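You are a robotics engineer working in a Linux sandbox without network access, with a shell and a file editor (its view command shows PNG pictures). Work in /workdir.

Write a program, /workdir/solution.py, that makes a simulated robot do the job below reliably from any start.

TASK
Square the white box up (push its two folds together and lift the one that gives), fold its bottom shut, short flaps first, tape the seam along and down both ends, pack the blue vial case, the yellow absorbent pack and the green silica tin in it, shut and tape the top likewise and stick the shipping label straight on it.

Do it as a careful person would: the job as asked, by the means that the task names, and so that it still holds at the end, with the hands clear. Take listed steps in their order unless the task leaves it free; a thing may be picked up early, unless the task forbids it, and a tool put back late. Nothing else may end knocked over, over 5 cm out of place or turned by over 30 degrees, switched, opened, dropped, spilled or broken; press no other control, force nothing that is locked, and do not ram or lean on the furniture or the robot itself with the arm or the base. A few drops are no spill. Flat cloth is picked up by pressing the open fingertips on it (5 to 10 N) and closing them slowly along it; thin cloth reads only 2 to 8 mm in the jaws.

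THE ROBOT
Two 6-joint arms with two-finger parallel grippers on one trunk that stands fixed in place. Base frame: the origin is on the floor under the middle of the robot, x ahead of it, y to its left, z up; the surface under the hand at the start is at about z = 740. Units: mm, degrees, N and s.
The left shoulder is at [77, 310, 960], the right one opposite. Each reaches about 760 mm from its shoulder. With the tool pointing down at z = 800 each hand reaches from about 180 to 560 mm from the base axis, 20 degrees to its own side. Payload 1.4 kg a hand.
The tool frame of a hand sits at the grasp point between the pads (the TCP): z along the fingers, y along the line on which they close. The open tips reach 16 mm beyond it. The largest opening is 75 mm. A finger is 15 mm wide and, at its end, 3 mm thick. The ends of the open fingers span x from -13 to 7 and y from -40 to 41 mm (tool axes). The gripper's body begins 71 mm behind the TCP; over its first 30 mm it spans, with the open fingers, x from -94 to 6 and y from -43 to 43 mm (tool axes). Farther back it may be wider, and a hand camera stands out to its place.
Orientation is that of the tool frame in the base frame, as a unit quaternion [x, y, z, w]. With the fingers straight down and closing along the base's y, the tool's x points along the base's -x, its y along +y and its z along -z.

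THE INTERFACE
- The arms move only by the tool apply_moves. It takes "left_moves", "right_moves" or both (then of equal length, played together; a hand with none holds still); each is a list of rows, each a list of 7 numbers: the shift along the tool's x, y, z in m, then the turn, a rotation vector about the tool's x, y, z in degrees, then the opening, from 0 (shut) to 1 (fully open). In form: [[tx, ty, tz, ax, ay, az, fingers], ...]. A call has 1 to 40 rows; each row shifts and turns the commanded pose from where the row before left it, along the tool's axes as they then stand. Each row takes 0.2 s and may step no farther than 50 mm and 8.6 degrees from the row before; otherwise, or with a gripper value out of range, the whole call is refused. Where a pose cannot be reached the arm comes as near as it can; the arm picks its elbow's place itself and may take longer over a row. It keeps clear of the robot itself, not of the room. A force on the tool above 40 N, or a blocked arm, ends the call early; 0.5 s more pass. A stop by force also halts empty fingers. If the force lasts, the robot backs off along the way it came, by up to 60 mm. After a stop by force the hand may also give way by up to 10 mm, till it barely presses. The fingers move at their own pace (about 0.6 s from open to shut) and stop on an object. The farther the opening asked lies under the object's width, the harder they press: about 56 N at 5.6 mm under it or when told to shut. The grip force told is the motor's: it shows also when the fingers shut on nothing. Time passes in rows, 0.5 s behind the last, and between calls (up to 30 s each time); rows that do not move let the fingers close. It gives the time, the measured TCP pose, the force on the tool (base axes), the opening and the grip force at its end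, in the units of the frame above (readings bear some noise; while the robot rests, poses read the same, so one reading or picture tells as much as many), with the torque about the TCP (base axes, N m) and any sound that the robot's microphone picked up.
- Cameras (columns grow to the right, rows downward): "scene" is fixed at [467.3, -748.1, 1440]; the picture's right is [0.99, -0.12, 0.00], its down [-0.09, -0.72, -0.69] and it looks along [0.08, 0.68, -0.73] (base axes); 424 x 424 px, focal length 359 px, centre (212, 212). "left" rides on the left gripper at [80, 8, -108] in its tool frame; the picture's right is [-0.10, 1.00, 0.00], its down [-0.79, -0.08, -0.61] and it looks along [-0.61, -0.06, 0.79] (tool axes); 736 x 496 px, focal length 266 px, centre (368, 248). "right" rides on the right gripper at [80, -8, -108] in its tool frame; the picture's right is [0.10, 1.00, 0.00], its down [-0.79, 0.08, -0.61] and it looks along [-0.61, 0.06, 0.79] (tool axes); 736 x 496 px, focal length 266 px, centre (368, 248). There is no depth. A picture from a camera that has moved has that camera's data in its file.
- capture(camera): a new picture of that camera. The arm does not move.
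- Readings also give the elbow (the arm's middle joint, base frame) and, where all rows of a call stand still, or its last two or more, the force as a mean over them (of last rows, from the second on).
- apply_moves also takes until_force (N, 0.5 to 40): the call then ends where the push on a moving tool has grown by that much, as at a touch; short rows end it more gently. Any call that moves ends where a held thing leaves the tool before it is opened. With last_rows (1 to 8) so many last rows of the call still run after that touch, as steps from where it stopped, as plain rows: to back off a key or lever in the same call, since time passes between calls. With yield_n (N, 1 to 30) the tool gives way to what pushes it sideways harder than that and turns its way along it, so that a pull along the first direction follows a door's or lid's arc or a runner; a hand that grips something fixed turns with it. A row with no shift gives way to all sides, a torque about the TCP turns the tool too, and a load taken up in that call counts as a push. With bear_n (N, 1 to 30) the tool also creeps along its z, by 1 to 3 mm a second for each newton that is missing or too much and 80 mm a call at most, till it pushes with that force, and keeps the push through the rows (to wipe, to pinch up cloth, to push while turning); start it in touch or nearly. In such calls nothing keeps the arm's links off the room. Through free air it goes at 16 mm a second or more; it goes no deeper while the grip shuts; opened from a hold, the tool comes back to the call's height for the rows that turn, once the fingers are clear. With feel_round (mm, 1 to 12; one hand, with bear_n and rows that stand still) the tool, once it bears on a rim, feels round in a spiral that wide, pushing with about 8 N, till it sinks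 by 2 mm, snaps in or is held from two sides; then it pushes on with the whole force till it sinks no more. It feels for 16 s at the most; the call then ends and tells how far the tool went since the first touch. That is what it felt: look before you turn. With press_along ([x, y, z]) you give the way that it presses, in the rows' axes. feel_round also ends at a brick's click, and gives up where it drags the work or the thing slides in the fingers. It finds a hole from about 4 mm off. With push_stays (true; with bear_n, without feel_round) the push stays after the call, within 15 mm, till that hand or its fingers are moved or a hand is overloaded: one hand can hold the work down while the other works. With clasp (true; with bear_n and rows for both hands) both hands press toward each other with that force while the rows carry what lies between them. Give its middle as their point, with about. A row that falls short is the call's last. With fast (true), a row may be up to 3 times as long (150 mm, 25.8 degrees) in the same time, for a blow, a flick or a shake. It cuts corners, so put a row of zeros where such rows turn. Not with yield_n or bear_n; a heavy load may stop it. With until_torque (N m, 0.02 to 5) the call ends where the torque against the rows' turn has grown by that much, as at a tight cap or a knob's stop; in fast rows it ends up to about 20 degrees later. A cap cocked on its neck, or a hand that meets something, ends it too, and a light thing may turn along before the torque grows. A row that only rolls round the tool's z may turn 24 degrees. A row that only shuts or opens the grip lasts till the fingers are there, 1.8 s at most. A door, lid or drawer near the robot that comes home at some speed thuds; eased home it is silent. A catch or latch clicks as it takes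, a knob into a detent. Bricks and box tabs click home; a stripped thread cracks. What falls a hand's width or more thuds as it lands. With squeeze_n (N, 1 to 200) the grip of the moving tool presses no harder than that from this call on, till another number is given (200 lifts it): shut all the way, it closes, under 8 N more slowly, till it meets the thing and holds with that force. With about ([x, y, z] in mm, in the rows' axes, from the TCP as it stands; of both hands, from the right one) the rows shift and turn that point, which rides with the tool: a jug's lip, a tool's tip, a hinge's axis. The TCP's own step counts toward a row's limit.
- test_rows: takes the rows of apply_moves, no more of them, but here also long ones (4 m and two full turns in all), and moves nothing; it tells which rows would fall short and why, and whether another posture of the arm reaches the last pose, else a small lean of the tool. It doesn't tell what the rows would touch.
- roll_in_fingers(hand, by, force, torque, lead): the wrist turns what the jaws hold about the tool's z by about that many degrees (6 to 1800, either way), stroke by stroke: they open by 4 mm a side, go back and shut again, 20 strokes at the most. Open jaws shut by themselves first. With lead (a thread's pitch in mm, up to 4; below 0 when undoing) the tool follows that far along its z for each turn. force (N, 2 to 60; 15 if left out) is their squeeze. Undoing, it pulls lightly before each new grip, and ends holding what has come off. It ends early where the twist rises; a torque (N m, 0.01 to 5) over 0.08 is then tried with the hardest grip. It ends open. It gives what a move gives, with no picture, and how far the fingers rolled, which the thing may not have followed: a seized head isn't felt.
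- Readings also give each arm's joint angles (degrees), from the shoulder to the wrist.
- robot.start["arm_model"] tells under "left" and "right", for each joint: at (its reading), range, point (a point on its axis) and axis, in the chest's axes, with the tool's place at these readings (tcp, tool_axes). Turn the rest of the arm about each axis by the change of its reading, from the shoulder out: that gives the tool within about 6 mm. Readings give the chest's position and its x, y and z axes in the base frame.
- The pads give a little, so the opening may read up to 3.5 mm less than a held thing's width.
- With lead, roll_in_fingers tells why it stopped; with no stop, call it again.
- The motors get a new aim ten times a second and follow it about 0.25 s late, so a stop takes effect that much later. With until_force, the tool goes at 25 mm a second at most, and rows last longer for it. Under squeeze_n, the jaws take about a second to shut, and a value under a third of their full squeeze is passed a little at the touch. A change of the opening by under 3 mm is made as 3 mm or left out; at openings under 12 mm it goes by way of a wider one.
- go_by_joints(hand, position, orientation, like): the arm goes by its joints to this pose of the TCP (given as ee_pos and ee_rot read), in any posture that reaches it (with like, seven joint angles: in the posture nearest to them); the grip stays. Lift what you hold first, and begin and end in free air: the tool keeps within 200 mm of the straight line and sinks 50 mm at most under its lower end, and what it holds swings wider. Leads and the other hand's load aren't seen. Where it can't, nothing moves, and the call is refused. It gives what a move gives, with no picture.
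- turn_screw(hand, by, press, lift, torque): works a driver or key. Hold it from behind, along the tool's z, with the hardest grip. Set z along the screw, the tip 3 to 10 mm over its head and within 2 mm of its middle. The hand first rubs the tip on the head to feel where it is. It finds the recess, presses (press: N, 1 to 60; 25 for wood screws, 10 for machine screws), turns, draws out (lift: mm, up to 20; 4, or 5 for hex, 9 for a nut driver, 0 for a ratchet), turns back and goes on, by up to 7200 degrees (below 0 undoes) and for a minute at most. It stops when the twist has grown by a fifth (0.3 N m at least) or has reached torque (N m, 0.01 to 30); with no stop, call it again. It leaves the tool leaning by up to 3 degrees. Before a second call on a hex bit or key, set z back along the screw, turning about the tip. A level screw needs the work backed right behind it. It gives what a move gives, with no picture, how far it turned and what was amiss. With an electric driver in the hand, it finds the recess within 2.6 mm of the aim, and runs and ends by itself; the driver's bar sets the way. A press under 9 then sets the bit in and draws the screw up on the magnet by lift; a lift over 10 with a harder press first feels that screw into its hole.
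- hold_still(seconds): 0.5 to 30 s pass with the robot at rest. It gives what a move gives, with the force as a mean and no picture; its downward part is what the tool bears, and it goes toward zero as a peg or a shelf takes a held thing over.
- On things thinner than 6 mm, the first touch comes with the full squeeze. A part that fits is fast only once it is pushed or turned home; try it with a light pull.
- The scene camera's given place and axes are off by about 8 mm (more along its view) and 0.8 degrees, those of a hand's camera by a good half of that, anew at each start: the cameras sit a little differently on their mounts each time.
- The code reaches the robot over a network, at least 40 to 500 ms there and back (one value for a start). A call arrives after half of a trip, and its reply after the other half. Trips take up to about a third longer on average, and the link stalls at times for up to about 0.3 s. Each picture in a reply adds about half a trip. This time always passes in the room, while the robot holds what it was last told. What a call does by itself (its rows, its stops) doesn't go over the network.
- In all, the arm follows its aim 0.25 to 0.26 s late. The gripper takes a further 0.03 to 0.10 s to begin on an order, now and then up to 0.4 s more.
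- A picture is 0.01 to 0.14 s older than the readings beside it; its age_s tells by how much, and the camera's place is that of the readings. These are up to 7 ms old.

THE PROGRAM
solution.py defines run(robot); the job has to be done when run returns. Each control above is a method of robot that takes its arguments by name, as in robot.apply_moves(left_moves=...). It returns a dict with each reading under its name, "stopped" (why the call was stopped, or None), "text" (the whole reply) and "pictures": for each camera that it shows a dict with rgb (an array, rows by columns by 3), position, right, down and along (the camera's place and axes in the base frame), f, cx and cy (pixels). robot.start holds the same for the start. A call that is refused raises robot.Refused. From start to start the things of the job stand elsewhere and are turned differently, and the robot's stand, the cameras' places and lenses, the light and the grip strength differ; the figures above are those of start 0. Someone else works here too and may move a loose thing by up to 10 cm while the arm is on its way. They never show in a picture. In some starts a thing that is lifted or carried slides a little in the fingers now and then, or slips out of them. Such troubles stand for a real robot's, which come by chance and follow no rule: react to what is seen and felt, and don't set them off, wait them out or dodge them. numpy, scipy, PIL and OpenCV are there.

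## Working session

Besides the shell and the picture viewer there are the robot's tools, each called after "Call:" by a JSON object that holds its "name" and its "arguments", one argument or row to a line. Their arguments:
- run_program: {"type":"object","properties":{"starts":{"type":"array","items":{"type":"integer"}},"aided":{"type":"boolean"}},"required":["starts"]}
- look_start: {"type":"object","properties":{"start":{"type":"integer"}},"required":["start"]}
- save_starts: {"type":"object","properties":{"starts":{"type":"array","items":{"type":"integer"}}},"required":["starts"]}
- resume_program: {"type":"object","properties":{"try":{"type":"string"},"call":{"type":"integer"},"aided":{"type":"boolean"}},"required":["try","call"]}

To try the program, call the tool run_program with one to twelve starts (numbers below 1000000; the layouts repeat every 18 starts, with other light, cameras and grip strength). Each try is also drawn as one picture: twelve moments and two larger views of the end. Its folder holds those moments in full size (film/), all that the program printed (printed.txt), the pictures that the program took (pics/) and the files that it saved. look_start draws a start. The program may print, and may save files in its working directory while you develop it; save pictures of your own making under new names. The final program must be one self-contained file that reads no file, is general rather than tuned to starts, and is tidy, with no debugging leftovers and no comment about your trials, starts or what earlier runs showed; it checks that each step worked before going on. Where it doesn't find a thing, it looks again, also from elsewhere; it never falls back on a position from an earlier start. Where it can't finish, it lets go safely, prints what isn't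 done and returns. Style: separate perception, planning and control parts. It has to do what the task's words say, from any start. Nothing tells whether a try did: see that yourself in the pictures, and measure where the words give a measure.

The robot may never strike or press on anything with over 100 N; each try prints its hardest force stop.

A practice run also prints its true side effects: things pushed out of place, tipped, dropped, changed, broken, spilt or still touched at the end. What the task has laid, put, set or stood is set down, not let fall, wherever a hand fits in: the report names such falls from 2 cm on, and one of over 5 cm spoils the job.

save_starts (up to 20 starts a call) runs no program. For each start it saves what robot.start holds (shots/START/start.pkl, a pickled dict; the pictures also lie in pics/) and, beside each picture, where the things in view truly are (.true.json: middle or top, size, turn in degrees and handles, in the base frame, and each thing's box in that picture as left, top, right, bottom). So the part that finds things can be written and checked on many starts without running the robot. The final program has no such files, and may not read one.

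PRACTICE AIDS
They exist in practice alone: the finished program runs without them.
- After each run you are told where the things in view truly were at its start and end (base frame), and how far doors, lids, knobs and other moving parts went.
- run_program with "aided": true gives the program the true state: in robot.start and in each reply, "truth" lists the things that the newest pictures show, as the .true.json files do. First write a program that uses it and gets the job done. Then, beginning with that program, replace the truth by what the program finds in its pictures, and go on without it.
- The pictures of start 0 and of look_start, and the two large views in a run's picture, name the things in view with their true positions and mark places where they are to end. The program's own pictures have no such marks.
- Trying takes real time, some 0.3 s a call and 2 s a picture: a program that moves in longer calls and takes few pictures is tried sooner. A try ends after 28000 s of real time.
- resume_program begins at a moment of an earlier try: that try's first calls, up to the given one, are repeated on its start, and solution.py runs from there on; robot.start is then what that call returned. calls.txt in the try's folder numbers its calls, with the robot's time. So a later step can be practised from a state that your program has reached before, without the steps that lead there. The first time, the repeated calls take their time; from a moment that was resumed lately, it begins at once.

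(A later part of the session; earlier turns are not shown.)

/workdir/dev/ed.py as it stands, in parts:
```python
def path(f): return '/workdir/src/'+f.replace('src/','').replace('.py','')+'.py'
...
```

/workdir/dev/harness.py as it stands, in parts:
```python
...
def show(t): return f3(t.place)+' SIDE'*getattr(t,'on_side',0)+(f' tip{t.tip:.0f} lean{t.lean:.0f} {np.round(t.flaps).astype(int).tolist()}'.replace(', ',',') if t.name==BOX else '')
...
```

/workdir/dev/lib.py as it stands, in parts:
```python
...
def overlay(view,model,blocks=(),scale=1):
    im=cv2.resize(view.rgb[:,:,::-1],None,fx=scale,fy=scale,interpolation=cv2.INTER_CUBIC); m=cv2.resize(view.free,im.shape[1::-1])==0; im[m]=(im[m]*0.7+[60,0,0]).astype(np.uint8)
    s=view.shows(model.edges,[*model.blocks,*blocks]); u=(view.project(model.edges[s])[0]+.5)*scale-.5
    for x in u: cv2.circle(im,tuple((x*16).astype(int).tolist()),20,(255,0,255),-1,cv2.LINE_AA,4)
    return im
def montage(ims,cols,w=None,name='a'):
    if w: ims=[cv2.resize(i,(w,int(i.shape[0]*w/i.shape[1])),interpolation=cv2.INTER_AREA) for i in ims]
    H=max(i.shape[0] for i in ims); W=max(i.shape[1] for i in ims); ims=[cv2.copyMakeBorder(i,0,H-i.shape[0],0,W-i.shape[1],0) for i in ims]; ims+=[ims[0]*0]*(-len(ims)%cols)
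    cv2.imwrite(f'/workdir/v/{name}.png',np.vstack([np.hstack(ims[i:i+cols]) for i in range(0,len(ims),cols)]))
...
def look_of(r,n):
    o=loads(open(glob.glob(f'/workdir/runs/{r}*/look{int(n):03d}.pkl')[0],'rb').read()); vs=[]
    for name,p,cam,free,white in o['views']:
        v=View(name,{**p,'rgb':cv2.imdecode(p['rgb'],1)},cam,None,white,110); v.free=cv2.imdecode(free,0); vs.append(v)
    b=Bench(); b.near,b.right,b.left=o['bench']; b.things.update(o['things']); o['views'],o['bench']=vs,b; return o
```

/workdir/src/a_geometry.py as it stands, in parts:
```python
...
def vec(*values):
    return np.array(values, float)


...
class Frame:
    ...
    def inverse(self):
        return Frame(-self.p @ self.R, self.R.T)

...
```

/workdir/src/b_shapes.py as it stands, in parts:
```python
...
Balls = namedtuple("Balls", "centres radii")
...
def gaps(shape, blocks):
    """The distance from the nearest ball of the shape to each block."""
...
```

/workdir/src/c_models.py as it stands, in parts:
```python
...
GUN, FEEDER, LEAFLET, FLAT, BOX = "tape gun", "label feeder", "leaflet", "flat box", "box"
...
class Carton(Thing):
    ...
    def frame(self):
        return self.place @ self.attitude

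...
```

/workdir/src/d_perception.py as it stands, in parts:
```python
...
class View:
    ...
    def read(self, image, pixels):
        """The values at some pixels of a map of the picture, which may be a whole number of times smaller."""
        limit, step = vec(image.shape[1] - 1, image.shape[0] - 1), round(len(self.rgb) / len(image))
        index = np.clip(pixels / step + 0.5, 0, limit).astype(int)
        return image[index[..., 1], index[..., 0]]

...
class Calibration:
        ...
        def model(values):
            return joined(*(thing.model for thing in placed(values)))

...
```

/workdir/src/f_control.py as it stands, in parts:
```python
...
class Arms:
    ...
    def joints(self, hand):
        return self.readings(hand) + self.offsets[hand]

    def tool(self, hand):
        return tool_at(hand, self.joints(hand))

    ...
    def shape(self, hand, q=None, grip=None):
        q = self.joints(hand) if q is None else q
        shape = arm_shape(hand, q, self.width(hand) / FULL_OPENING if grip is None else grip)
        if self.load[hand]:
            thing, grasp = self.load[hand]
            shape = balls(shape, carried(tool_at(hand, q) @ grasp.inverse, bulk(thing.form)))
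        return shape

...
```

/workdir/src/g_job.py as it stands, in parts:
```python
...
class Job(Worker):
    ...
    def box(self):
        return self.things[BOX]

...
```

View /workdir/v/a.png

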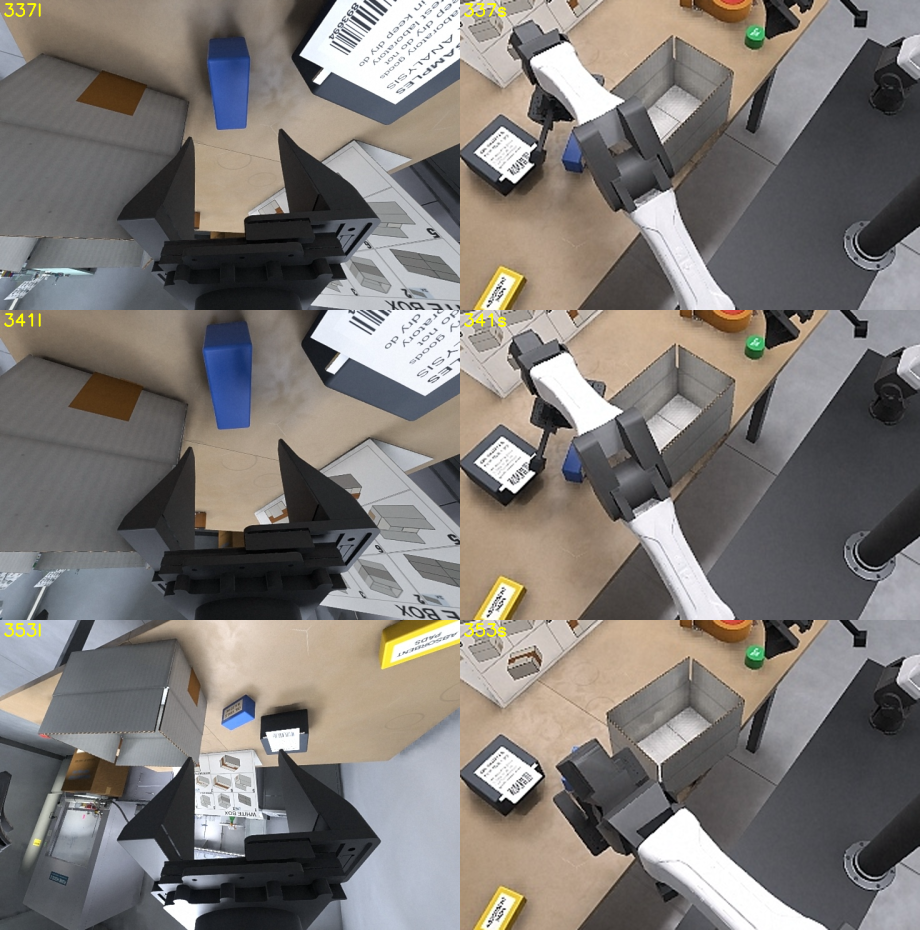

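```bash
cd /workdir && export OMP_NUM_THREADS=1; cat src/b_shapes.py; cat > dev/t2.py <<'E'
import sys,glob,re
sys.path.insert(0,'dev')
from lib import *
ims=[]
for n in (337,341):
    o=look_of('114_start40',n); A=o['job'].arms; sh=A.shape('left'); box=o['things'][BOX]; tool=A.tool('left')
    print(n,show(box),A.joints('left'),tool.p)
    for k,b in enumerate(box.model.blocks):
        g=np.array([gaps(Balls(sh.centres[i:i+1],sh.radii[i:i+1]),[b])[0] for i in range(len(sh.radii))]); i=g.argmin()
        if g[i]<40: print(' block',k,round(g[i],1),'ball',tool.inverse@sh.centres[i],sh.radii[i],'corner in tool',[tool.inverse@(b.frame@(b.half*vec(s,0,1))) for s in (-1,1)])
    v=[v for v in o['views'] if v.name=='scene'][0]; im=overlay(v,box.model,scale=5); ims.append(im[500:1300,600:1400])
montage(ims,2,700)
E
python dev/t2.py
```

```text
# ======================================================================================
# Models of the robot and the things
# ======================================================================================

Block = namedtuple("Block", "frame half")
Balls = namedtuple("Balls", "centres radii")


def block(centre, size, R=EYE):
    return Block(Frame(centre, R), np.asarray(size, float) / 2)


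def balls(*groups):
    """Joins groups of centres, each with one radius or with its own radii."""
    groups = [(np.atleast_2d(centres), radius) for centres, radius in groups]
    return Balls(np.vstack([c for c, _ in groups]),
                 np.concatenate([np.zeros(len(c)) + radius for c, radius in groups]))


def carried(frame, shape):
    return Balls(frame @ shape.centres, shape.radii)


def gaps(shape, blocks):
    """The distance from the nearest ball of the shape to each block."""
    places, halves = np.array([(b.frame.p, b.half) for b in blocks]).transpose(1, 0, 2)[..., None]
    local = np.array([b.frame.R.T for b in blocks]) @ (shape.centres.T.copy() - places)
    beyond = np.abs(local) - halves
    distance = np.sqrt((np.maximum(beyond, 0) ** 2).sum(1)) + np.minimum(beyond.max(1), 0)
    return (distance - shape.radii).min(1)


def gap_between(a, b):
    """The room between two arms, with an allowance that grows with the thickness of their parts."""
    def facing(shape, other):
        low, high = (other.centres.T - other.radii).min(1), (other.centres.T + other.radii).max(1)
        distance = np.linalg.norm(shape.centres - np.clip(shape.centres, low, high), axis=1) - shape.radii
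        return distance < max(distance.min() + 1, 80)

    i, j = facing(a, b), facing(b, a)
    radii = a.radii[i, None] + b.radii[j]
    return (cdist(a.centres[i], b.centres[j]) - radii - np.minimum(0.3 * radii, 12)).min()


def finger_points():
    """Points on the skin of one finger of a shut gripper, in the tool's axes."""
    sections = ((16, -12, 3), (-19, -33, 10), (-45, -55, 19), (-68, -94, 27))
    points = []
    for lower, upper in zip(sections, sections[1:]):
        for z, fin, thickness in np.linspace(lower, upper, 3, endpoint=upper is sections[-1]):
            points += [line((fin, y, z), (6, y, z), 16) for y in (0, thickness)]
    return np.vstack(points)


FINGER = finger_points()
PALM = np.array(list(product(np.linspace(-88, 0, 7), np.linspace(-39, 39, 6), (-77, -95))))
ARM_LINKS = {1: balls((line((0, 0, 60), (0, 0, 264), 35), 48)),
             2: balls((line((-60, 0, 30), (-60, 0, 245), 25), 36)),
             3: balls((line((0, -20, 0), (0, 20, 0), 20), 38), (line(ZERO, (0, 0, 74), 25), 36)),
             4: balls((line((-45, 0, 0), (20, 0, 0), 20), 36))}
TRUNK = [block((20, 0, 840), (300, 900, 110)), block((20, 0, 1100), (90, 90, 500))]
TABLE_TOP = block((900, 0, TABLE - 50), (1280, 2000, 100))


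@lru_cache(maxsize=64)
def hand_shape(hand, grip):
    """Balls that fill the gripper and its camera, in the tool's axes."""
    finger = FINGER + vec(0, grip * FULL_OPENING / 2, 0)
    camera = camera_mount(hand).p
    return balls((finger, 0), (finger * vec(1, -1, 1), 0), (PALM, 7),
                 (line((-10, 0, -112), camera, 10), 6), (camera + vec(2, 0, -2), 17),
                 (line((-44, 0, -125), (-44, 0, -166), 14), 35))


def arm_shape(hand, q, grip):
    frames = chain(hand, q)
    links = [carried(frames[k], shape) for k, shape in ARM_LINKS.items()]
    return balls(carried(frames[-1], hand_shape(hand, grip)), *links)


def guarded(hand, q, shape):
    """An arm's shape with the room round its elbow and wrist that the robot keeps the other arm out of."""
    frames = chain(hand, q)
    return balls(shape, (frames[2] @ vec(-60, 0, 0), 110), (frames[4] @ vec(-72, 0, 0), 40))
337 (412,-21,88) tip0 lean0 [0,0,0,0] [-18.9  53.7  52.9  62.2   9.9  41.6] [532.7 138.3 859.3]
 block 0 21.6 ball [-12.  -40.5  16. ] 0.0 corner in tool [array([  56.6, -191.9,    4.3]), array([-18.6, -59.1,  24.7])]
 block 1 7.4 ball [-39.8 -56.5 -45. ] 0.0 corner in tool [array([  35.4, -188.2,  -67.7]), array([-35.9, -62.3, -48.3])]
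 block 9 20.7 ball [-12.  -40.5  16. ] 0.0 corner in tool [array([-19.7, -59.1,  20.8]), array([-206.5, -172.5,   70.1])]
 block 10 4.5 ball [-39.8 -56.5 -45. ] 0.0 corner in tool [array([-42.3, -60.8, -50.8]), array([-222.4, -170.2,   -3.3])]
341 (412,-21,88) tip0 lean0 [0,0,0,0] [-19.2  56.5  51.1  61.5  13.6  43.2] [534.8 124.2 844.5]
 block 0 13.0 ball [ -6.5 -42.6   4.3] 0.0 corner in tool [array([  59.4, -189.5,   -6. ]), array([-10.8, -53.4,  10.2])]
 block 1 3.2 ball [-24.5 -56.3 -45. ] 0.0 corner in tool [array([  35.4, -188.8,  -77.2]), array([-31.2, -59.8, -61.8])]
 block 9 12.4 ball [ -6.5 -42.6   4.3] 0.0 corner in tool [array([-12. , -53.5,   6.4]), array([-200.1, -158. ,   68.8])]
 block 10 2.4 ball [-34.2 -60.3 -56.5] 0.0 corner in tool [array([-37.5, -58.3, -64.1]), array([-218.9, -159. ,   -3.9])]
```

View /workdir/v/a.png

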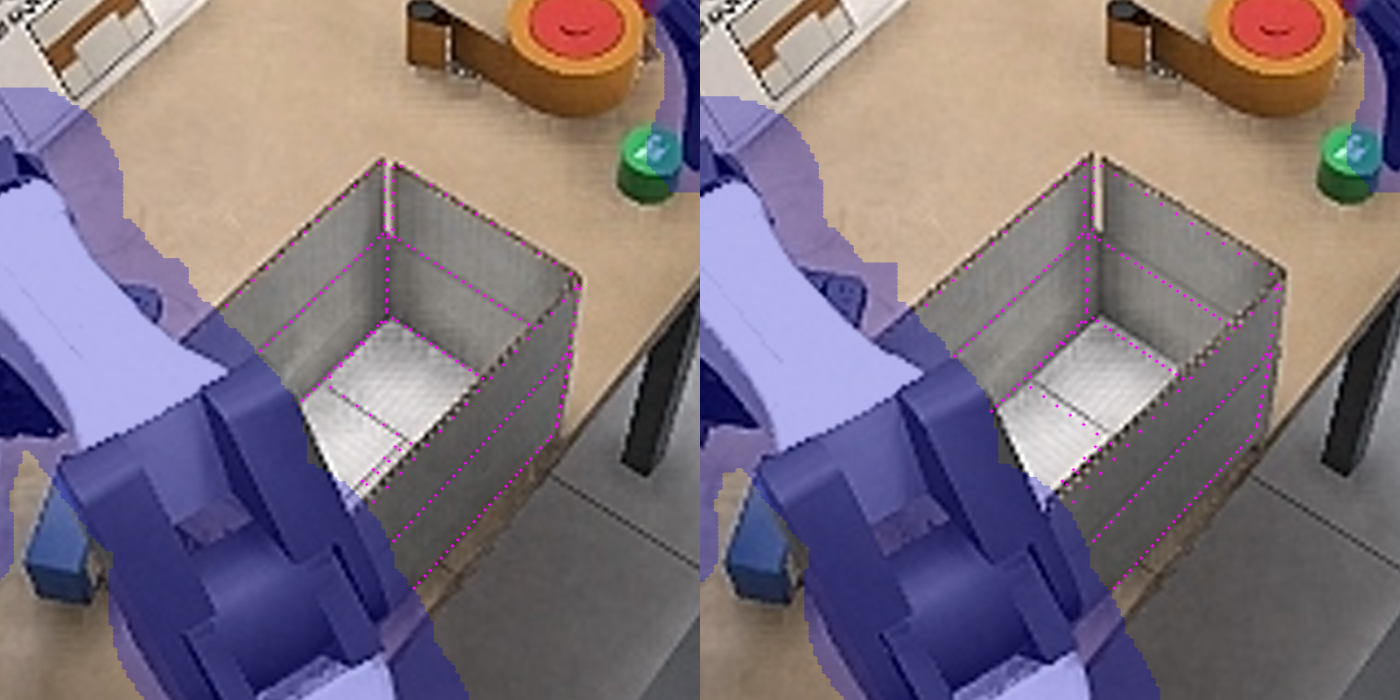

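```bash
cd /workdir && cat > dev/t2.py <<'E'
import glob,re,numpy as np
for kind in ('dragging','shifting'):
  print(kind)
  out=[]
  for r in sorted(glob.glob('runs/1[01][0-4]_start*')):
    L=open(r+'/log.txt').read().split('\n')
    for i,l in enumerate(L):
        m=re.match(r' \w+ ->\(([-\d]+),([-\d]+),([-\d]+)\)',l)
        if not m or not L[i+1].startswith(' '+kind): continue
        g=np.array(m.groups(),float); seen=[]
        for l2 in L[i+2:i+6]:
            m2=re.match(r'  \[\d+\] (at )?box \(([-\d]+),([-\d]+),([-\d]+)\)( tip(\d+))?',l2)
            if m2: seen.append(np.array(m2.groups()[1:4],float)); tip=m2.group(6)
            elif not l2.startswith('  ['): break
        if len(seen)==2 or kind=='dragging' and len(seen)==1 and 0:
            d=g-seen[0]; e=g-seen[1]; n=np.linalg.norm(d[:2])
            out.append(f"{n:.0f}/{d[2]:.0f}:{e[:2]@d[:2]/max(n,1):.0f},{np.cross(np.r_[d[:2],0],np.r_[e[:2],0])[2]/max(n,1):.0f}/{e[2]*np.sign(d[2]):.0f}")
        elif kind=='dragging' and seen: out.append(f"first:{(g-seen[0]).astype(int).tolist()}".replace(' ',''))
  print(' '.join(out))
E
python dev/t2.py
```

```text
dragging
62/-11:10,3/-0 61/19:13,0/2 130/-9:19,-5/-2 first:[-1,-6,0] 4/-0:6,0/-0 21/-17:7,6/2 first:[-6,-1,2] 56/10:10,-2/4 12/6:5,2/3 first:[-6,0,3] 7/3:4,0/3 7/2:4,0/2 7/2:5,-0/2 16/-4:11,1/3 first:[-7,-3,2] 8/2:6,-0/3 8/3:4,1/2 7/2:5,1/3 6/2:4,1/3 7/3:4,2/2 4/2:4,-1/2 63/18:13,-1/2
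shifting
90/-26:-1,0/-0 187/45:2,-2/-1 210/-44:-5,4/-4 76/-1:-12,-3/-0 157/27:-4,1/-4 155/-30:-5,-5/-5 187/53:2,-14/2 26/8:-6,0/0 170/48:9,-3/1 178/-43:-8,-5/1 59/0:-11,-4/-0 181/35:-7,0/4 169/-33:3,-17/1 183/47:7,-16/5 12/9:-4,9/2 188/-8:-10,-1/-0 191/45:0,-1/-1 171/-46:-3,-10/2 98/-5:-7,3/-2 185/43:-8,1/-1 143/-35:-3,-0/-4 189/54:-1,-4/1 132/-11:-2,-4/-1 174/46:2,2/2 164/-45:-8,-5/-1 60/-2:-9,-3/1 168/36:2,-6/0 159/-37:-3,2/-3 194/53:9,-16/5 61/8:13,15/1 195/48:2,-2/-3 173/-46:-6,-10/-1 98/-4:-8,-1/-0 181/37:-7,-2/1 154/-35:-2,-1/-3 192/52:7,-11/2 13/5:-1,10/1 48/13:-6,0/0 190/45:3,-15/1 171/-45:-8,-4/-0 82/-1:-6,-4/1 9/37:0,-5/2 39/-32:2,-2/2 190/47:8,-12/4 53/-1:-4,-5/-1 179/44:-1,-1/-3 164/-47:-9,-7/-2 103/0:-7,-4/0 71/32:-7,1/-1 16/-24:-7,-0/-5 258/43:4,-6/3 7/6:-2,8/3 144/-15:-7,-3/-2 67/12:-5,7/-1 171/-45:-5,-2/-4 90/-1:-6,-1/1 98/37:-3,1/0 76/-32:-2,-9/1 176/49:7,-11/4 170/46:1,-10/2 6/-4:-4,12/-0 122/-54:-3,-1/-2 75/-3:-9,2/-0 178/37:-6,2/-2 166/-39:-8,-1/-3 105/-3:2,-4/-1 188/48:4,-5/-2 164/-50:-8,-1/-5 29/4:-6,-3/-2 95/-2:-8,-4/-0 139/31:-10,-1/-2 133/-36:-0,2/-2 196/51:10,-11/4 14/5:2,9/2 139/-15:-11,-13/-2 124/-2:-6,1/-0 174/44:3,-6/-2 9/-3:0,5/-0 150/-47:-9,-5/-3 98/0:-6,-2/-0 169/26:15,-25/4 125/-31:4,11/-0 201/50:7,-10/5 9/6:-2,6/3 141/-15:-9,-5/-3 51/13:-1,-5/1 161/46:1,1/-6 6/-6:3,-4/-0 4/6:-16,-0/-3 153/-53:-8,-5/-2 149/1:-12,3/0 6/33:-9,-10/14 41/-17:-5,-2/-3 184/53:0,-4/-3 39/-16:-6,-13/2 133/19:-3,-3/0 196/50:1,-8/-2 161/-51:-7,-0/-3 94/-3:-6,-2/-0 105/40:-7,3/-3 117/-37:-5,-3/-2 187/52:-1,-5/1 82/15:11,19/-2 177/47:0,1/-5 145/-51:-7,-3/-2 134/-8:-7,-7/1 166/36:-1,-2/0 144/-37:-3,-8/-4 187/52:5,-12/1 37/9:2,4/-1 94/46:-1,-7/2 71/1:-11,-0/5 16/5:-6,-8/4 23/23:-23,9/3 205/38:8,-11/6 12/6:9,2/5 149/-10:-7,3/4 31/5:-27,-0/-17 60/-19:9,20/6 32/-48:10,-3/28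 14/-26:9,9/29 17/-30:42,-3/41 48/-44:-30,12/40 50/-36:31,-26/38 55/-43:-9,-6/27 8/-25:-7,5/25 4/-24:0,4/29 6/-27:2,-17/29 13/-33:21,9/44 27/-45:-23,-18/33 47/-29:8,14/31 44/-33:-10,30/22 36/-24:17,16/12 59/-50:-10,-11/35 33/-32:-13,-35/20 36/-28:36,2/34 38/-34:-0,-3/-12 42/-39:13,-10/12 39/-12:-22,15/8 36/7:-8,-0/0 57/22:-17,-14/-8 45/-39:-1,41/11 172/36:2,2/0 166/44:7,-3/1 125/-52:-5,-2/-2 82/-2:-6,-4/1 177/36:-8,-3/1 164/-34:-6,1/-4 22/21:-8,2/6 194/39:8,-6/5 117/-16:-6,1/-0 36/-6:-5,4/-3 200/52:11,-5/-2 117/-57:-8,-4/-3 123/2:-8,-3/0 24/-2:-3,-6/-5 103/40:-12,1/3 73/-29:-6,-2/-3 204/54:10,-15/4 111/6:-3,5/1 198/47:4,-2/-4 103/-58:-6,-7/1 169/-11:-13,4/-0 151/39:-6,2/-3 144/-38:-2,-3/-3 192/53:5,-12/3 78/-31:-5,3/1 183/45:3,-1/0 178/-46:-7,-2/-3 73/-3:-10,-0/-1 87/33:7,-11/1 19/7:-4,1/-1 85/-43:-1,-16/-0 175/52:2,-13/5 20/11:-1,-3/1 173/47:10,-1/0 125/27:1,4/-3 88/-6:-14,3/-1 177/46:-3,-5/-1 172/-49:-4,-6/-1 99/-2:-12,-3/1 92/35:-7,-1/-3 88/-44:-6,-3/-1 150/57:-1,-3/0 126/-16:-5,-5/-1 184/41:5,-5/1 136/-52:-6,-5/-4 116/-4:-6,-1/-0 95/31:-3,1/2 28/-19:-3,1/-3 254/40:13,-12/6 17/6:5,5/4 134/-17:-8,-7/-1 37/7:-9,2/-1 182/44:-1,-0/-3 146/-53:-5,-5/-0 136/-8:-8,0/1 105/35:-9,11/1 98/-34:-8,-4/-3 179/52:-2,-0/2 37/12:-6,-1/2 171/47:6,-14/9 16/9:-1,5/0 8/3:6,-4/1 160/-49:-2,-1/-5 65/-2:-6,2/-1 185/35:6,-12/5 177/-35:-5,-1/-2 166/57:0,-9/4 132/-10:-3,-2/-1 186/45:3,-2/-3 156/-50:-8,-3/-3 64/-1:-8,-0/1 166/38:73,-60/0 100/-36:-3,-4/-5 192/54:7,-12/4 63/0:-10,0/0 183/49:4,-8/-3 150/-51:-4,-5/-2 99/-4:-6,-1/1 173/46:-7,-5/0 157/-34:-2,-1/-4 199/54:6,-15/4 126/-14:-7,3/-0 186/41:-6,1/-5 11/-6:-6,-6/-0 132/-52:-6,-3/-2 103/-3:-8,-2/-0 95/31:-2,0/-2 36/-27:-2,0/-0 258/38:3,-12/5 132/-15:-9,-8/1 50/-2:-9,-3/-2 186/48:-5,-0/-4 179/-51:-10,-7/-0 79/-1:-7,-2/1 17/33:-3,6/0 34/-31:2,4/2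 188/46:-1,-5/0 59/1:-6,-4/-1 183/46:-1,-0/-1 22/6:-14,-3/-3 135/-55:-4,-2/-4 112/-1:-10,-2/-1 11/-3:-5,-1/-3 59/37:-3,-1/-1 28/-22:-7,-5/-2 264/43:8,-11/4
```

```bash
cd /workdir && wc -l src/*.py && cat src/g_job.py
```

```text
   209 src/a_geometry.py
    86 src/b_shapes.py
   298 src/c_models.py
   621 src/d_perception.py
   113 src/e_planning.py
   236 src/e_planning2.py
   514 src/e_planning3.py
   209 src/f_control.py
   557 src/g_job.py
  2843 total


# ======================================================================================
# The job
# ======================================================================================

# Postures of the left arm from which its camera sees the table; the right arm mirrors them.
SURVEY = ((-29, -42, 145, 18, 24, -59), (-53, -42, 149, 23, -53, 20), (-25, 15, 95, 50, 0, -25),
          (14, 10, 95, 58, 0, 0), (16, 10, 104, 29, 63, 99), (-55, -15, 111, 70, -19, 95),
          (30, 30, 103, 62, 60, -81), (-10, -25, 125, 45, 10, 0))
LOOKOUTS = (SURVEY[7], SURVEY[0], SURVEY[1], SURVEY[3])
UNKNOWN_TABLE = [block((900, 0, 790), (1280, 2000, 100)), block((900, 0, 900), (520, 2000, 400))]


class Worker:
    """Looks, makes room, and picks things up and puts them down."""

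    def __init__(self, robot):
        self.arms = Arms(robot)
        self.eyes = Eyes(robot, self.arms)
        self.bench = Bench()
        self.things = self.bench.things
        self.homes = {}
        self.movable = set(ITEM_SIZE)

    @property
    def free_hands(self):
        return [hand for hand in HANDS if not self.arms.load[hand]]

    def travel(self, **goals):
        self.arms.travel([*self.bench.blocks(), self.bench.table], **goals)

    def planner(self, *things):
        return Planner(self.bench, self.arms.offsets, *things)

    def survey(self):
        for hand in HANDS:
            self.arms.anchor(hand)
        views, readings = [], []
        for posture in SURVEY:
            self.arms.travel(TRUNK + UNKNOWN_TABLE, **postured(posture, HANDS))
            views += self.eyes.look(*(CAMERAS if posture in LOOKOUTS[::2] else HANDS))
            readings += [self.arms.readings(hand) for hand in HANDS]
        self.eyes.calibrate(views, readings, self.bench)
        for name in (FLAT, *LOOSE):
            if name not in self.things:
                self.see(name)

    def lookouts(self):
        """Gives the views from where the hands are, and then those from one place after another."""
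        yield self.eyes.look()
        for posture in LOOKOUTS:
            self.travel(**postured(posture, self.free_hands))
            yield self.eyes.look()

    def glance(self, name, views, *states):
        """Looks for a thing in some views, and tells whether it was found."""
        self.bench.review(views, name)
        return self.bench.find(name, views, states)

    def seek(self, name, *states):
        return any(self.glance(name, views, *states) for views in accumulate(self.lookouts()))

    def see(self, name, *states):
        if not self.seek(name, *states):
            if name in ITEM_SIZE:
                self.things.pop(name, None)
            raise Trouble(f"the {name} is not to be seen")
        return self.things[name]

    def shown_as(self, colour, points):
        """The share of some points that are seen to have a colour."""
        for views in self.lookouts():
            share = share_coloured(points, colour, views, self.bench.blocks())
            if share is not None:
                return share
        raise Trouble("the work is not to be seen")

    def make_room(self, recipe, name, *also):
        """Moves what has to be moved for a recipe, and gives it with all its values settled."""
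        content_with = AMPLE
        for _ in range(7):
            plan = self.planner(*(self.things[one] for one in (name, *also))).plan(recipe, self.movable, content_with)
            if plan.in_the_way:
                self.set_aside(plan.in_the_way[0], plan.script.sweep)
            elif plan.place:
                self.shift(name, plan.place)
                content_with = BEARABLE - 1
            else:
                return recipe.given(**plan.values)
            recipe = recipe.like(plan.values)
        raise Trouble(f"no room can be made to work on the {name}")

    def prepare(self, recipe, *names):
        """Takes the hands to the first pose of a recipe, and gives it settled for the things as seen from there."""
        for _ in range(4):
            settled = self.make_room(recipe, *names)
            before = [self.things[name] for name in names]
            self.travel(**settled(*before)["ready"][0].aims)
            if not has_moved(before[-1], self.see(names[-1])):
                self.travel(**settled(*(self.things[name] for name in names))["ready"][0].aims)
                return settled
        raise Trouble(f"the {names[-1]} does not stay where it is")

    def script(self, recipe, *names):
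        return self.prepare(recipe, *names)(*(self.things[name] for name in names))

    def shift(self, name, goal):
        script = self.script((dragging if name == FLAT else shifting).given(goal=goal), name)
        self.arms.follow(script["take"], 5)
        self.arms.follow(script["shift"], 7, 2)
        self.bench.put(self.things[name].at(goal))
        self.arms.follow(script["leave"])
        self.see(name)

    def pick_up(self, name, hand, script):
        thing = self.things[name]
        self.arms.follow(script["near"], 10)
        if self.bench.find(name, self.eyes.look(hand, "scene")) and has_moved(thing, self.things[name]):
            raise Trouble(f"the {name} has been moved")
        self.arms.follow(script["take"], 10)
        self.arms.grip(thing.holding.squeeze, **{hand: 0.0})
        if not self.grips(hand, thing):
            raise Trouble(f"the {name} is not in the fingers")
        self.homes.setdefault(name, thing.place)
        self.arms.load[hand] = Load(thing, script.grasp)
        del self.things[name]
        self.arms.follow(script["lift"], 10)
        self.check_hold(hand)

    def grips(self, hand, thing):
        return abs(self.arms.width(hand) - thing.holding.width) < 7

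    def check_hold(self, hand):
        thing = self.arms.load[hand].thing
        if not self.grips(hand, thing):
            raise Trouble(f"the {thing.name} has slipped from the fingers")

    def put_down(self, hand, place):
        """Sets what a hand carries down from just above a place, and lets go of it."""
        thing, grasp = self.arms.load[hand]
        self.arms.move(5, **{hand: place @ grasp})
        self.arms.load[hand] = None
        self.bench.put(thing.at(place))
        self.arms.grip(**{hand: thing.holding.opening})
        self.arms.move(12, **{hand: (place @ grasp).backed(75)})

    def move_thing(self, name, hand, recipe, *beside):
        script = self.script(recipe, *beside, name)
        self.pick_up(name, hand, script)
        self.arms.follow(script["carry"], 20, 5)
        self.put_down(hand, script.result.place)
        self.see(name)

    def set_aside(self, name, sweep):
        """Moves an item out of the way of a sweep, or at least to where it can be gripped."""
        item, hand = self.things[name], nearer_hand(self.things[name])
        self.movable.discard(name)
        try:
            self.move_thing(name, hand, setting_aside.given(hand=hand, spot=self.planner(item).free_spot(hand, sweep)))
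        except NoRoom:
            script = self.script(drawing_in.given(hand=nearer_hand(self.things[name])), name)
            self.bench.put(script.result)
            self.arms.follow(script["draw"], 5)
            self.see(name)
        finally:
            self.movable.add(name)

    def put_back(self, hand):
        """Sets what a hand carries down where it was taken from."""
        thing, grasp = self.arms.load[hand]
        self.travel(**{**REST, hand: (thing.place @ grasp).raised(60)})
        self.check_hold(hand)
        self.put_down(hand, thing.place)

    def let_go(self):
        """Frees both hands after a mishap and takes them to rest."""
        self.arms.relax(*HANDS)
        for hand in HANDS:
            if self.arms.load[hand] and not self.grips(hand, self.arms.load[hand].thing):
                self.arms.load[hand] = None
        for hand in self.free_hands:
            with suppress(Trouble):
                self.arms.withdraw(hand)
        for hand in HANDS:
            if self.arms.load[hand] and self.arms.load[hand].thing.name != LABEL:
                self.put_back(hand)
        self.travel(**REST)


def postured(posture, hands):
    return {hand: Aim(tool_at(hand, mirrored(hand, posture)), 1.0) for hand in hands}


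def has_moved(before, after, by=16, turned_by=8):
    distance, angle = before.place.apart(after.place)
    return distance > by or before.on_side != after.on_side or not before.is_round and angle > turned_by


def nearer_hand(thing):
    return "left" if thing.place.p[1] > 0 else "right"


ATTEMPTS = 7


class Job(Worker):
    """The steps of the task. Each can be taken up again from the state in which a mishap has left it."""

    def __init__(self, robot):
        super().__init__(robot)
        self.packed = {}

    def steps(self):
        return [("find the things", self.survey),
                ("square the box up", self.square_up),
                ("stand the box on end", self.stand_up),
                ("fold the bottom's short flaps in", self.fold_short),
                ("shut and tape the bottom", self.shut_and_tape),
                ("turn the box over", self.turn_over),
                *((f"pack the {name}", partial(self.pack, name)) for name in STOWAGE),
                ("fold the top's short flaps in", self.fold_short),
                ("shut and tape the top", self.shut_and_tape),
                ("put the tape gun back", self.return_gun),
                ("stick the label on", self.stick_label)]

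    def persist(self, step):
        for attempt in range(ATTEMPTS):
            try:
                if attempt and self.things:
                    self.recover()
                return step()
            except Trouble as trouble:
                print(f"A try failed, as {trouble}.")
        raise Trouble(f"{ATTEMPTS} tries in a row failed")

    def recover(self):
        """Frees the hands and finds out how the box stands and where things that were lost now are."""
        self.let_go()
        if FLAT in self.things and not self.seek(FLAT):
            self.bench.put(Carton(BOX, self.things.pop(FLAT).place @ lying(30), tip=90.0, lean=60.0))
        if BOX in self.things:
            self.see(BOX, *self.box.upsets)
        if GUN not in self.things:
            self.see(GUN)
        for name in set(ITEM_SIZE) - set(self.things) - set(self.packed):
            if self.seek(name) and BOX in self.things:
                if self.box.surrounds(self.things[name]):
                    self.packed[name] = self.things.pop(name)

    @property
    def box(self):
        return self.things[BOX]

    def change_box(self, **changes):
        self.bench.put(replace(self.box, **changes))

    def tip_of(self, hand):
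        return self.arms.tool(hand) @ self.arms.aim[hand].at

    def lift_fold(self):
        """Brings the fold of the flat box half way up, and gives the script by which that goes on."""
        recipe = self.prepare(opening.given(height=UPPER_LAYER), FLAT)
        flat, height, wanted = self.things[FLAT], UPPER_LAYER + 2, UPPER_LAYER
        self.arms.follow(recipe(flat)["sound"], 4)
        table = self.tip_of("right")[2]
        for _ in range(14):
            script = recipe(flat, height=height)
            self.arms.follow(script["take"], 4)
            reached, span = self.tip_of("right")[2] - table, self.tip_of("left") - self.tip_of("right")
            if self.arms.pushing("right") @ unit(span) < 5:
                self.arms.move(8, left=script["take"][0].aims["left"], right=script["ready"][0].aims["right"])
                height, wanted = height - 3, wanted - 0.7
                continue
            if -1.3 < reached - wanted < 0.8:
                self.arms.follow(script["lift"], 5)
                if np.linalg.norm(self.tip_of("left") - self.tip_of("right")) < np.linalg.norm(span) - 9:
                    self.things.pop(FLAT)
                    return script
                self.arms.follow(script["lift"][-2:2:-1] + script["take"][-1:], 5)
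                wanted += 1.0
            self.arms.follow(script["take"][-2::-1], 5)
            height += wanted - reached
        raise Trouble("the fold does not give")

    def square_up(self):
        if FLAT in self.things:
            script = self.lift_fold()
        elif self.box.lean > 30:
            script = self.script(opening.given(height=-6).here(), BOX)
            self.arms.follow(script["sound"][:1] + script["take"] + script.get("lift", []), 4)
        else:
            return
        self.bench.put(script.result)
        self.arms.follow(script["raise"] + script["clear"], 5)
        self.travel(left=REST["left"])
        self.arms.follow(script["over"], 6)
        if self.see(BOX, *self.box.upsets[2:]).lean > 30:
            raise Trouble("the box has sprung back too far")

    def stand_up(self):
        self.square_up()
        if self.box.tip == 0:
            return
        recipe = self.prepare(standing_up, BOX)
        script = recipe(self.box, sole=12)
        self.arms.follow(script["take"], 8)
        self.arms.grip(25, left=0.0, right=0.0)
        self.arms.follow(script["turn"], 8, 2.5)
        self.arms.follow(script["rest"], 3)
        hanging = self.arms.borne()
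        for sole in np.arange(8, -6, -1.5):
            script = recipe(self.box, sole=sole)
            self.arms.follow(script["rest"], 3)
            if self.arms.borne() - hanging > 7:
                break
        self.arms.grip(3, left=0.0, right=0.0)
        self.arms.follow(script["swing"], 3)
        before = self.box
        self.bench.put(script.result)
        self.arms.grip(left=0.5, right=0.5)
        self.arms.follow(script["leave"], 10)
        if self.see(BOX, before).tip != 0:
            raise Trouble("the box has not stood up")

    def lay_down(self):
        script, before = self.script(laying_down, BOX), self.box
        self.arms.follow(script["take"], 4)
        self.arms.follow(script["turn"], 6)
        self.bench.put(script.result)
        self.arms.follow(script["leave"], 4)
        if self.see(BOX, before).tip != 90:
            raise Trouble("the box has not lain down")

    def turn_over(self):
        if not self.box.bottom_shut:
            self.change_box(tip=180.0, lean=0.0, flaps=UPRIGHT, bottom_shut=True)
        if self.box.tip == 180:
            self.lay_down()
        self.stand_up()

    def bend(self, recipe, hand, flap):
        script = self.script(recipe.given(hand=hand, flap=flap), BOX)
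        self.bench.put(script.result)
        self.arms.follow(script["take"], 10)
        self.arms.follow(script["bend"], 6, 4, squeeze=25)
        self.arms.follow(script["leave"], 12)

    def least_folded(self, flaps):
        """The smallest angle by which some flaps are seen to be folded in, once the hands are out of the way."""
        self.change_box(in_doubt=flaps)
        self.travel(**REST)
        self.see(BOX)
        return min(self.box.flaps[flap] for flap in flaps)

    def push_flaps(self, recipe):
        script = self.script(recipe, BOX)
        self.change_box(in_doubt=script.result.in_doubt)
        self.arms.follow(script["fold"], 6, 4)
        self.bench.put(script.result)
        self.arms.follow(script["leave"], 10, 4)
        return self.least_folded(script.result.in_doubt)

    def bend_short(self):
        for hand, flap in zip(HANDS, SHORT_FLAPS):
            if self.box.flaps[flap] < 10:
                self.bend(bending_short, hand, flap)
        return self.least_folded(SHORT_FLAPS)

    def fold_short(self):
        """The long flaps on which the box has stood may lean in and catch the short ones; they are then splayed."""
        self.make_room(folding_short, BOX)
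        if self.bend_short() < 7 and self.box.bottom_shut:
            for flap in LONG_FLAPS:
                self.bend(splaying, "left", flap)
            self.bend_short()
        if self.push_flaps(folding_short) < 70:
            raise Trouble("a short flap has sprung back too far")
        self.bench.put(self.box.folded(90, *SHORT_FLAPS))

    def fold_long(self):
        for flap in LONG_FLAPS:
            if self.box.flaps[flap] < 20:
                self.bend(bending_long, "left", flap)
        if self.push_flaps(folding_long) < 36:
            raise Trouble("a long flap has sprung back too far")

    def shut_and_tape(self):
        if GUN not in self.homes:
            self.move_thing(GUN, "right", parking_gun)
        self.make_room(taping.given(grasp=WORKING_GRASP), BOX, GUN)
        if min(self.box.flaps[2:]) < 36:
            self.fold_long()
            self.make_room(taping.given(grasp=WORKING_GRASP), BOX, GUN)
        self.take_gun()
        self.tape()
        self.put_back("right")
        self.see(GUN)
        box = self.see(BOX).frame
        if self.shown_as("orange", box @ SEAM) < 0.8 or self.shown_as("orange", box @ TAIL) < 0.3:
            self.bench.put(self.box.expected(65, *LONG_FLAPS))
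            raise Trouble("the tape does not cover the seam")

    def take_gun(self):
        try:
            script = self.script(taking_gun, GUN)
        except NoRoom:
            self.move_thing(GUN, "right", parking_gun)
            script = self.script(taking_gun, GUN)
        self.pick_up(GUN, "right", script)

    def check_box(self, views):
        before = self.box
        if not self.bench.find(BOX, views) or has_moved(before, self.box):
            raise Trouble("the box has been moved")

    def true_grasp(self):
        """The grasp of the gun, corrected across the seam by how the left hand's camera sees its tape."""
        grasp = self.arms.load["right"].grasp
        if slide_in_jaws(self.arms.tool("right") @ grasp.inverse @ Frame(HUB), *self.eyes.look("right")) > 8:
            raise Trouble("the tape gun has slid in the fingers")
        view = self.eyes.look("left", hiding=["left"])
        self.check_box(view + self.eyes.look("scene"))
        held = self.arms.aim["right"].tool @ grasp.inverse
        off = fit_across(LOOSE_TAPE.at(held), held.R[:, 2], view, self.box.model.blocks)
        if off is None:
            raise Trouble("the tape is not to be seen in the gun")
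        return grasp.shifted(-off * UP)

    def tape(self):
        gun, grasp = self.arms.load["right"]
        plan = self.planner(self.box, gun).plan(taping.given(grasp=grasp).here())
        self.travel(**plan.script["ready"][0].aims)
        self.check_hold("right")
        recipe = taping.given(grasp=self.true_grasp()).like(plan.values).here()
        recipe = recipe.given(**self.planner(self.box, gun).plan(recipe).values)
        self.change_box(in_doubt=LONG_FLAPS)
        self.start_tape(partial(recipe, self.box, gun))
        self.finish_tape(recipe(crept(self.box, self.eyes.look("scene"), self.bench.blocks(BOX)), gun))
        self.change_box(flaps=SHUT, in_doubt=())

    def start_tape(self, script_of):
        """Runs the tape up the first end wall and far enough along the seam to hold the flaps, and changes the hold."""
        script = script_of()
        self.arms.follow(script["ready"], 8)
        self.arms.follow(script["hold"], 4)
        self.arms.follow(script["wall"] + script["corner"], 4)
        if "rip" not in self.arms.heard:
            raise Trouble("the tape has not taken hold on the end wall")
        self.arms.follow(script["start"], 4)
        for clearance in (24, 38, None):
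            if self.arms.lag("right") < 45:
                break
            if not clearance:
                raise Trouble("the roller is caught on the edge of the box")
            self.arms.follow(script_of(clearance=clearance)["corner"] + script["start"], 4)
        self.arms.follow(script["let go"], 8)
        swap = script["swap"][0]
        self.arms.travel(self.bench.blocks(BOX) + swap.worked.blocks, left=swap.aims["left"])
        self.arms.follow(script["brace"], 8)

    def finish_tape(self, script):
        self.arms.follow(script["finish"], 4)
        self.arms.follow(script["cut"], 4)
        self.arms.follow(script["leave"], 8)

    def return_gun(self):
        home = self.things[GUN].at(self.homes[GUN])
        if has_moved(home, self.things[GUN]):
            self.move_thing(GUN, "right", returning_gun.given(home=home.place), BOX)
        if has_moved(home, self.things[GUN], 30, 15):
            raise Trouble("the tape gun is not back in its place")

    def prepare_packing(self, name):
        """An item that cannot be gripped in a way that suits the box is first laid elsewhere."""
        base = self.packed[CASE].size[2] if name == TIN else 0
        for _ in range(3):
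            try:
                return self.prepare(packing.given(hand=nearer_hand(self.things[name]), base=base), BOX, name)
            except NoRoom:
                self.set_aside(name, bulk(self.box.model))
        raise NoRoom(f"there is no room to pack the {name}")

    def carry_in(self, name):
        recipe = self.prepare_packing(name)
        item, hand = self.things[name], recipe.values["hand"]
        script = recipe(self.box, item)
        self.pick_up(name, hand, script)
        self.travel(**{hand: script["above"][0].aims[hand]._replace(grip=0.0)})
        self.check_hold(hand)
        self.check_box(self.eyes.look())
        script = recipe(self.box, item)
        way_in = [pose.aims[hand]._replace(grip=0.0) for pose in script["above"] + script["lower"]]
        self.arms.move(10, **{hand: way_in[:-1]})
        self.arms.move(5, **{hand: way_in[-1]})
        self.arms.load[hand], self.packed[name] = None, item
        self.arms.grip(**{hand: script["leave"][0].aims[hand].grip})
        self.arms.follow(script["leave"], 12)

    def pack(self, name):
        if name in self.things:
            self.carry_in(name)
        view = self.eyes.look(self.prepare(peering, BOX).values["hand"])
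        if (share_coloured(self.box.frame @ INSIDE, MODELS[name].colours[0], view, ()) or 0) < 0.02:
            self.packed.pop(name, None)
            raise Trouble(f"the {name} is not to be seen in the box")
        self.packed.setdefault(name, Item(name, self.box.place))

    def peel_label(self):
        recipe = self.make_room(peeling, FEEDER)
        self.make_room(labelling.given(grasp=recipe(self.things[FEEDER]).grasp), BOX)
        script = self.script(peeling.like(recipe.values).given(flipped=recipe.values["flipped"]), FEEDER)
        feeder = self.things[FEEDER].place
        self.arms.follow(script["take"], 5)
        self.arms.grip(left=0.0)
        if self.arms.width("left") > 1.5:
            raise Trouble("the fingers have caught the feeder's edge")
        self.arms.follow(script["peel"], 5)
        if (share_coloured(feeder @ LABEL_BED, "pale", self.eyes.look("left"), ()) or 0) > 0.35:
            raise Trouble("the label has not come off the feeder")
        self.bench.put(Thing(BARE_FEEDER, self.things.pop(FEEDER).place))
        self.arms.load["left"] = Load(Thing(LABEL, feeder), script.grasp)

    def lay_label(self):
        script = self.script(labelling.given(grasp=self.arms.load["left"].grasp).here(), BOX)
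        self.arms.load["left"] = None
        self.arms.follow(script["lay"], 4)
        self.arms.follow(script["press"], 6)
        self.arms.follow(script["let go"], 4)
        self.travel(**script["away"][0].aims)
        self.arms.follow(script["dab"], 14)
        self.travel(**REST)

    def stick_label(self):
        if FEEDER in self.things:
            self.peel_label()
        if self.arms.load["left"]:
            self.lay_label()
        box = self.see(BOX).frame
        if all(self.shown_as("orange", box @ (UNDER_LABEL * vec(1, half, 1))) > 0.15 for half in (-1, 1)):
            raise Trouble("the label is not where it should be on the box")


def run(robot):
    job = Job(robot)
    steps = job.steps()
    try:
        while steps:
            job.persist(steps[0][1])
            steps.pop(0)
    except Exception as failure:
        print(f"Giving up, as {failure}. Not done: " + "; ".join(what for what, _ in steps) + ".")
        for tidy in (job.let_go, job.return_gun) if job.homes.get(GUN) else (job.let_go,):
            with suppress(Exception):
                tidy()
    else:
        print("The box is packed, taped and labelled.")
```

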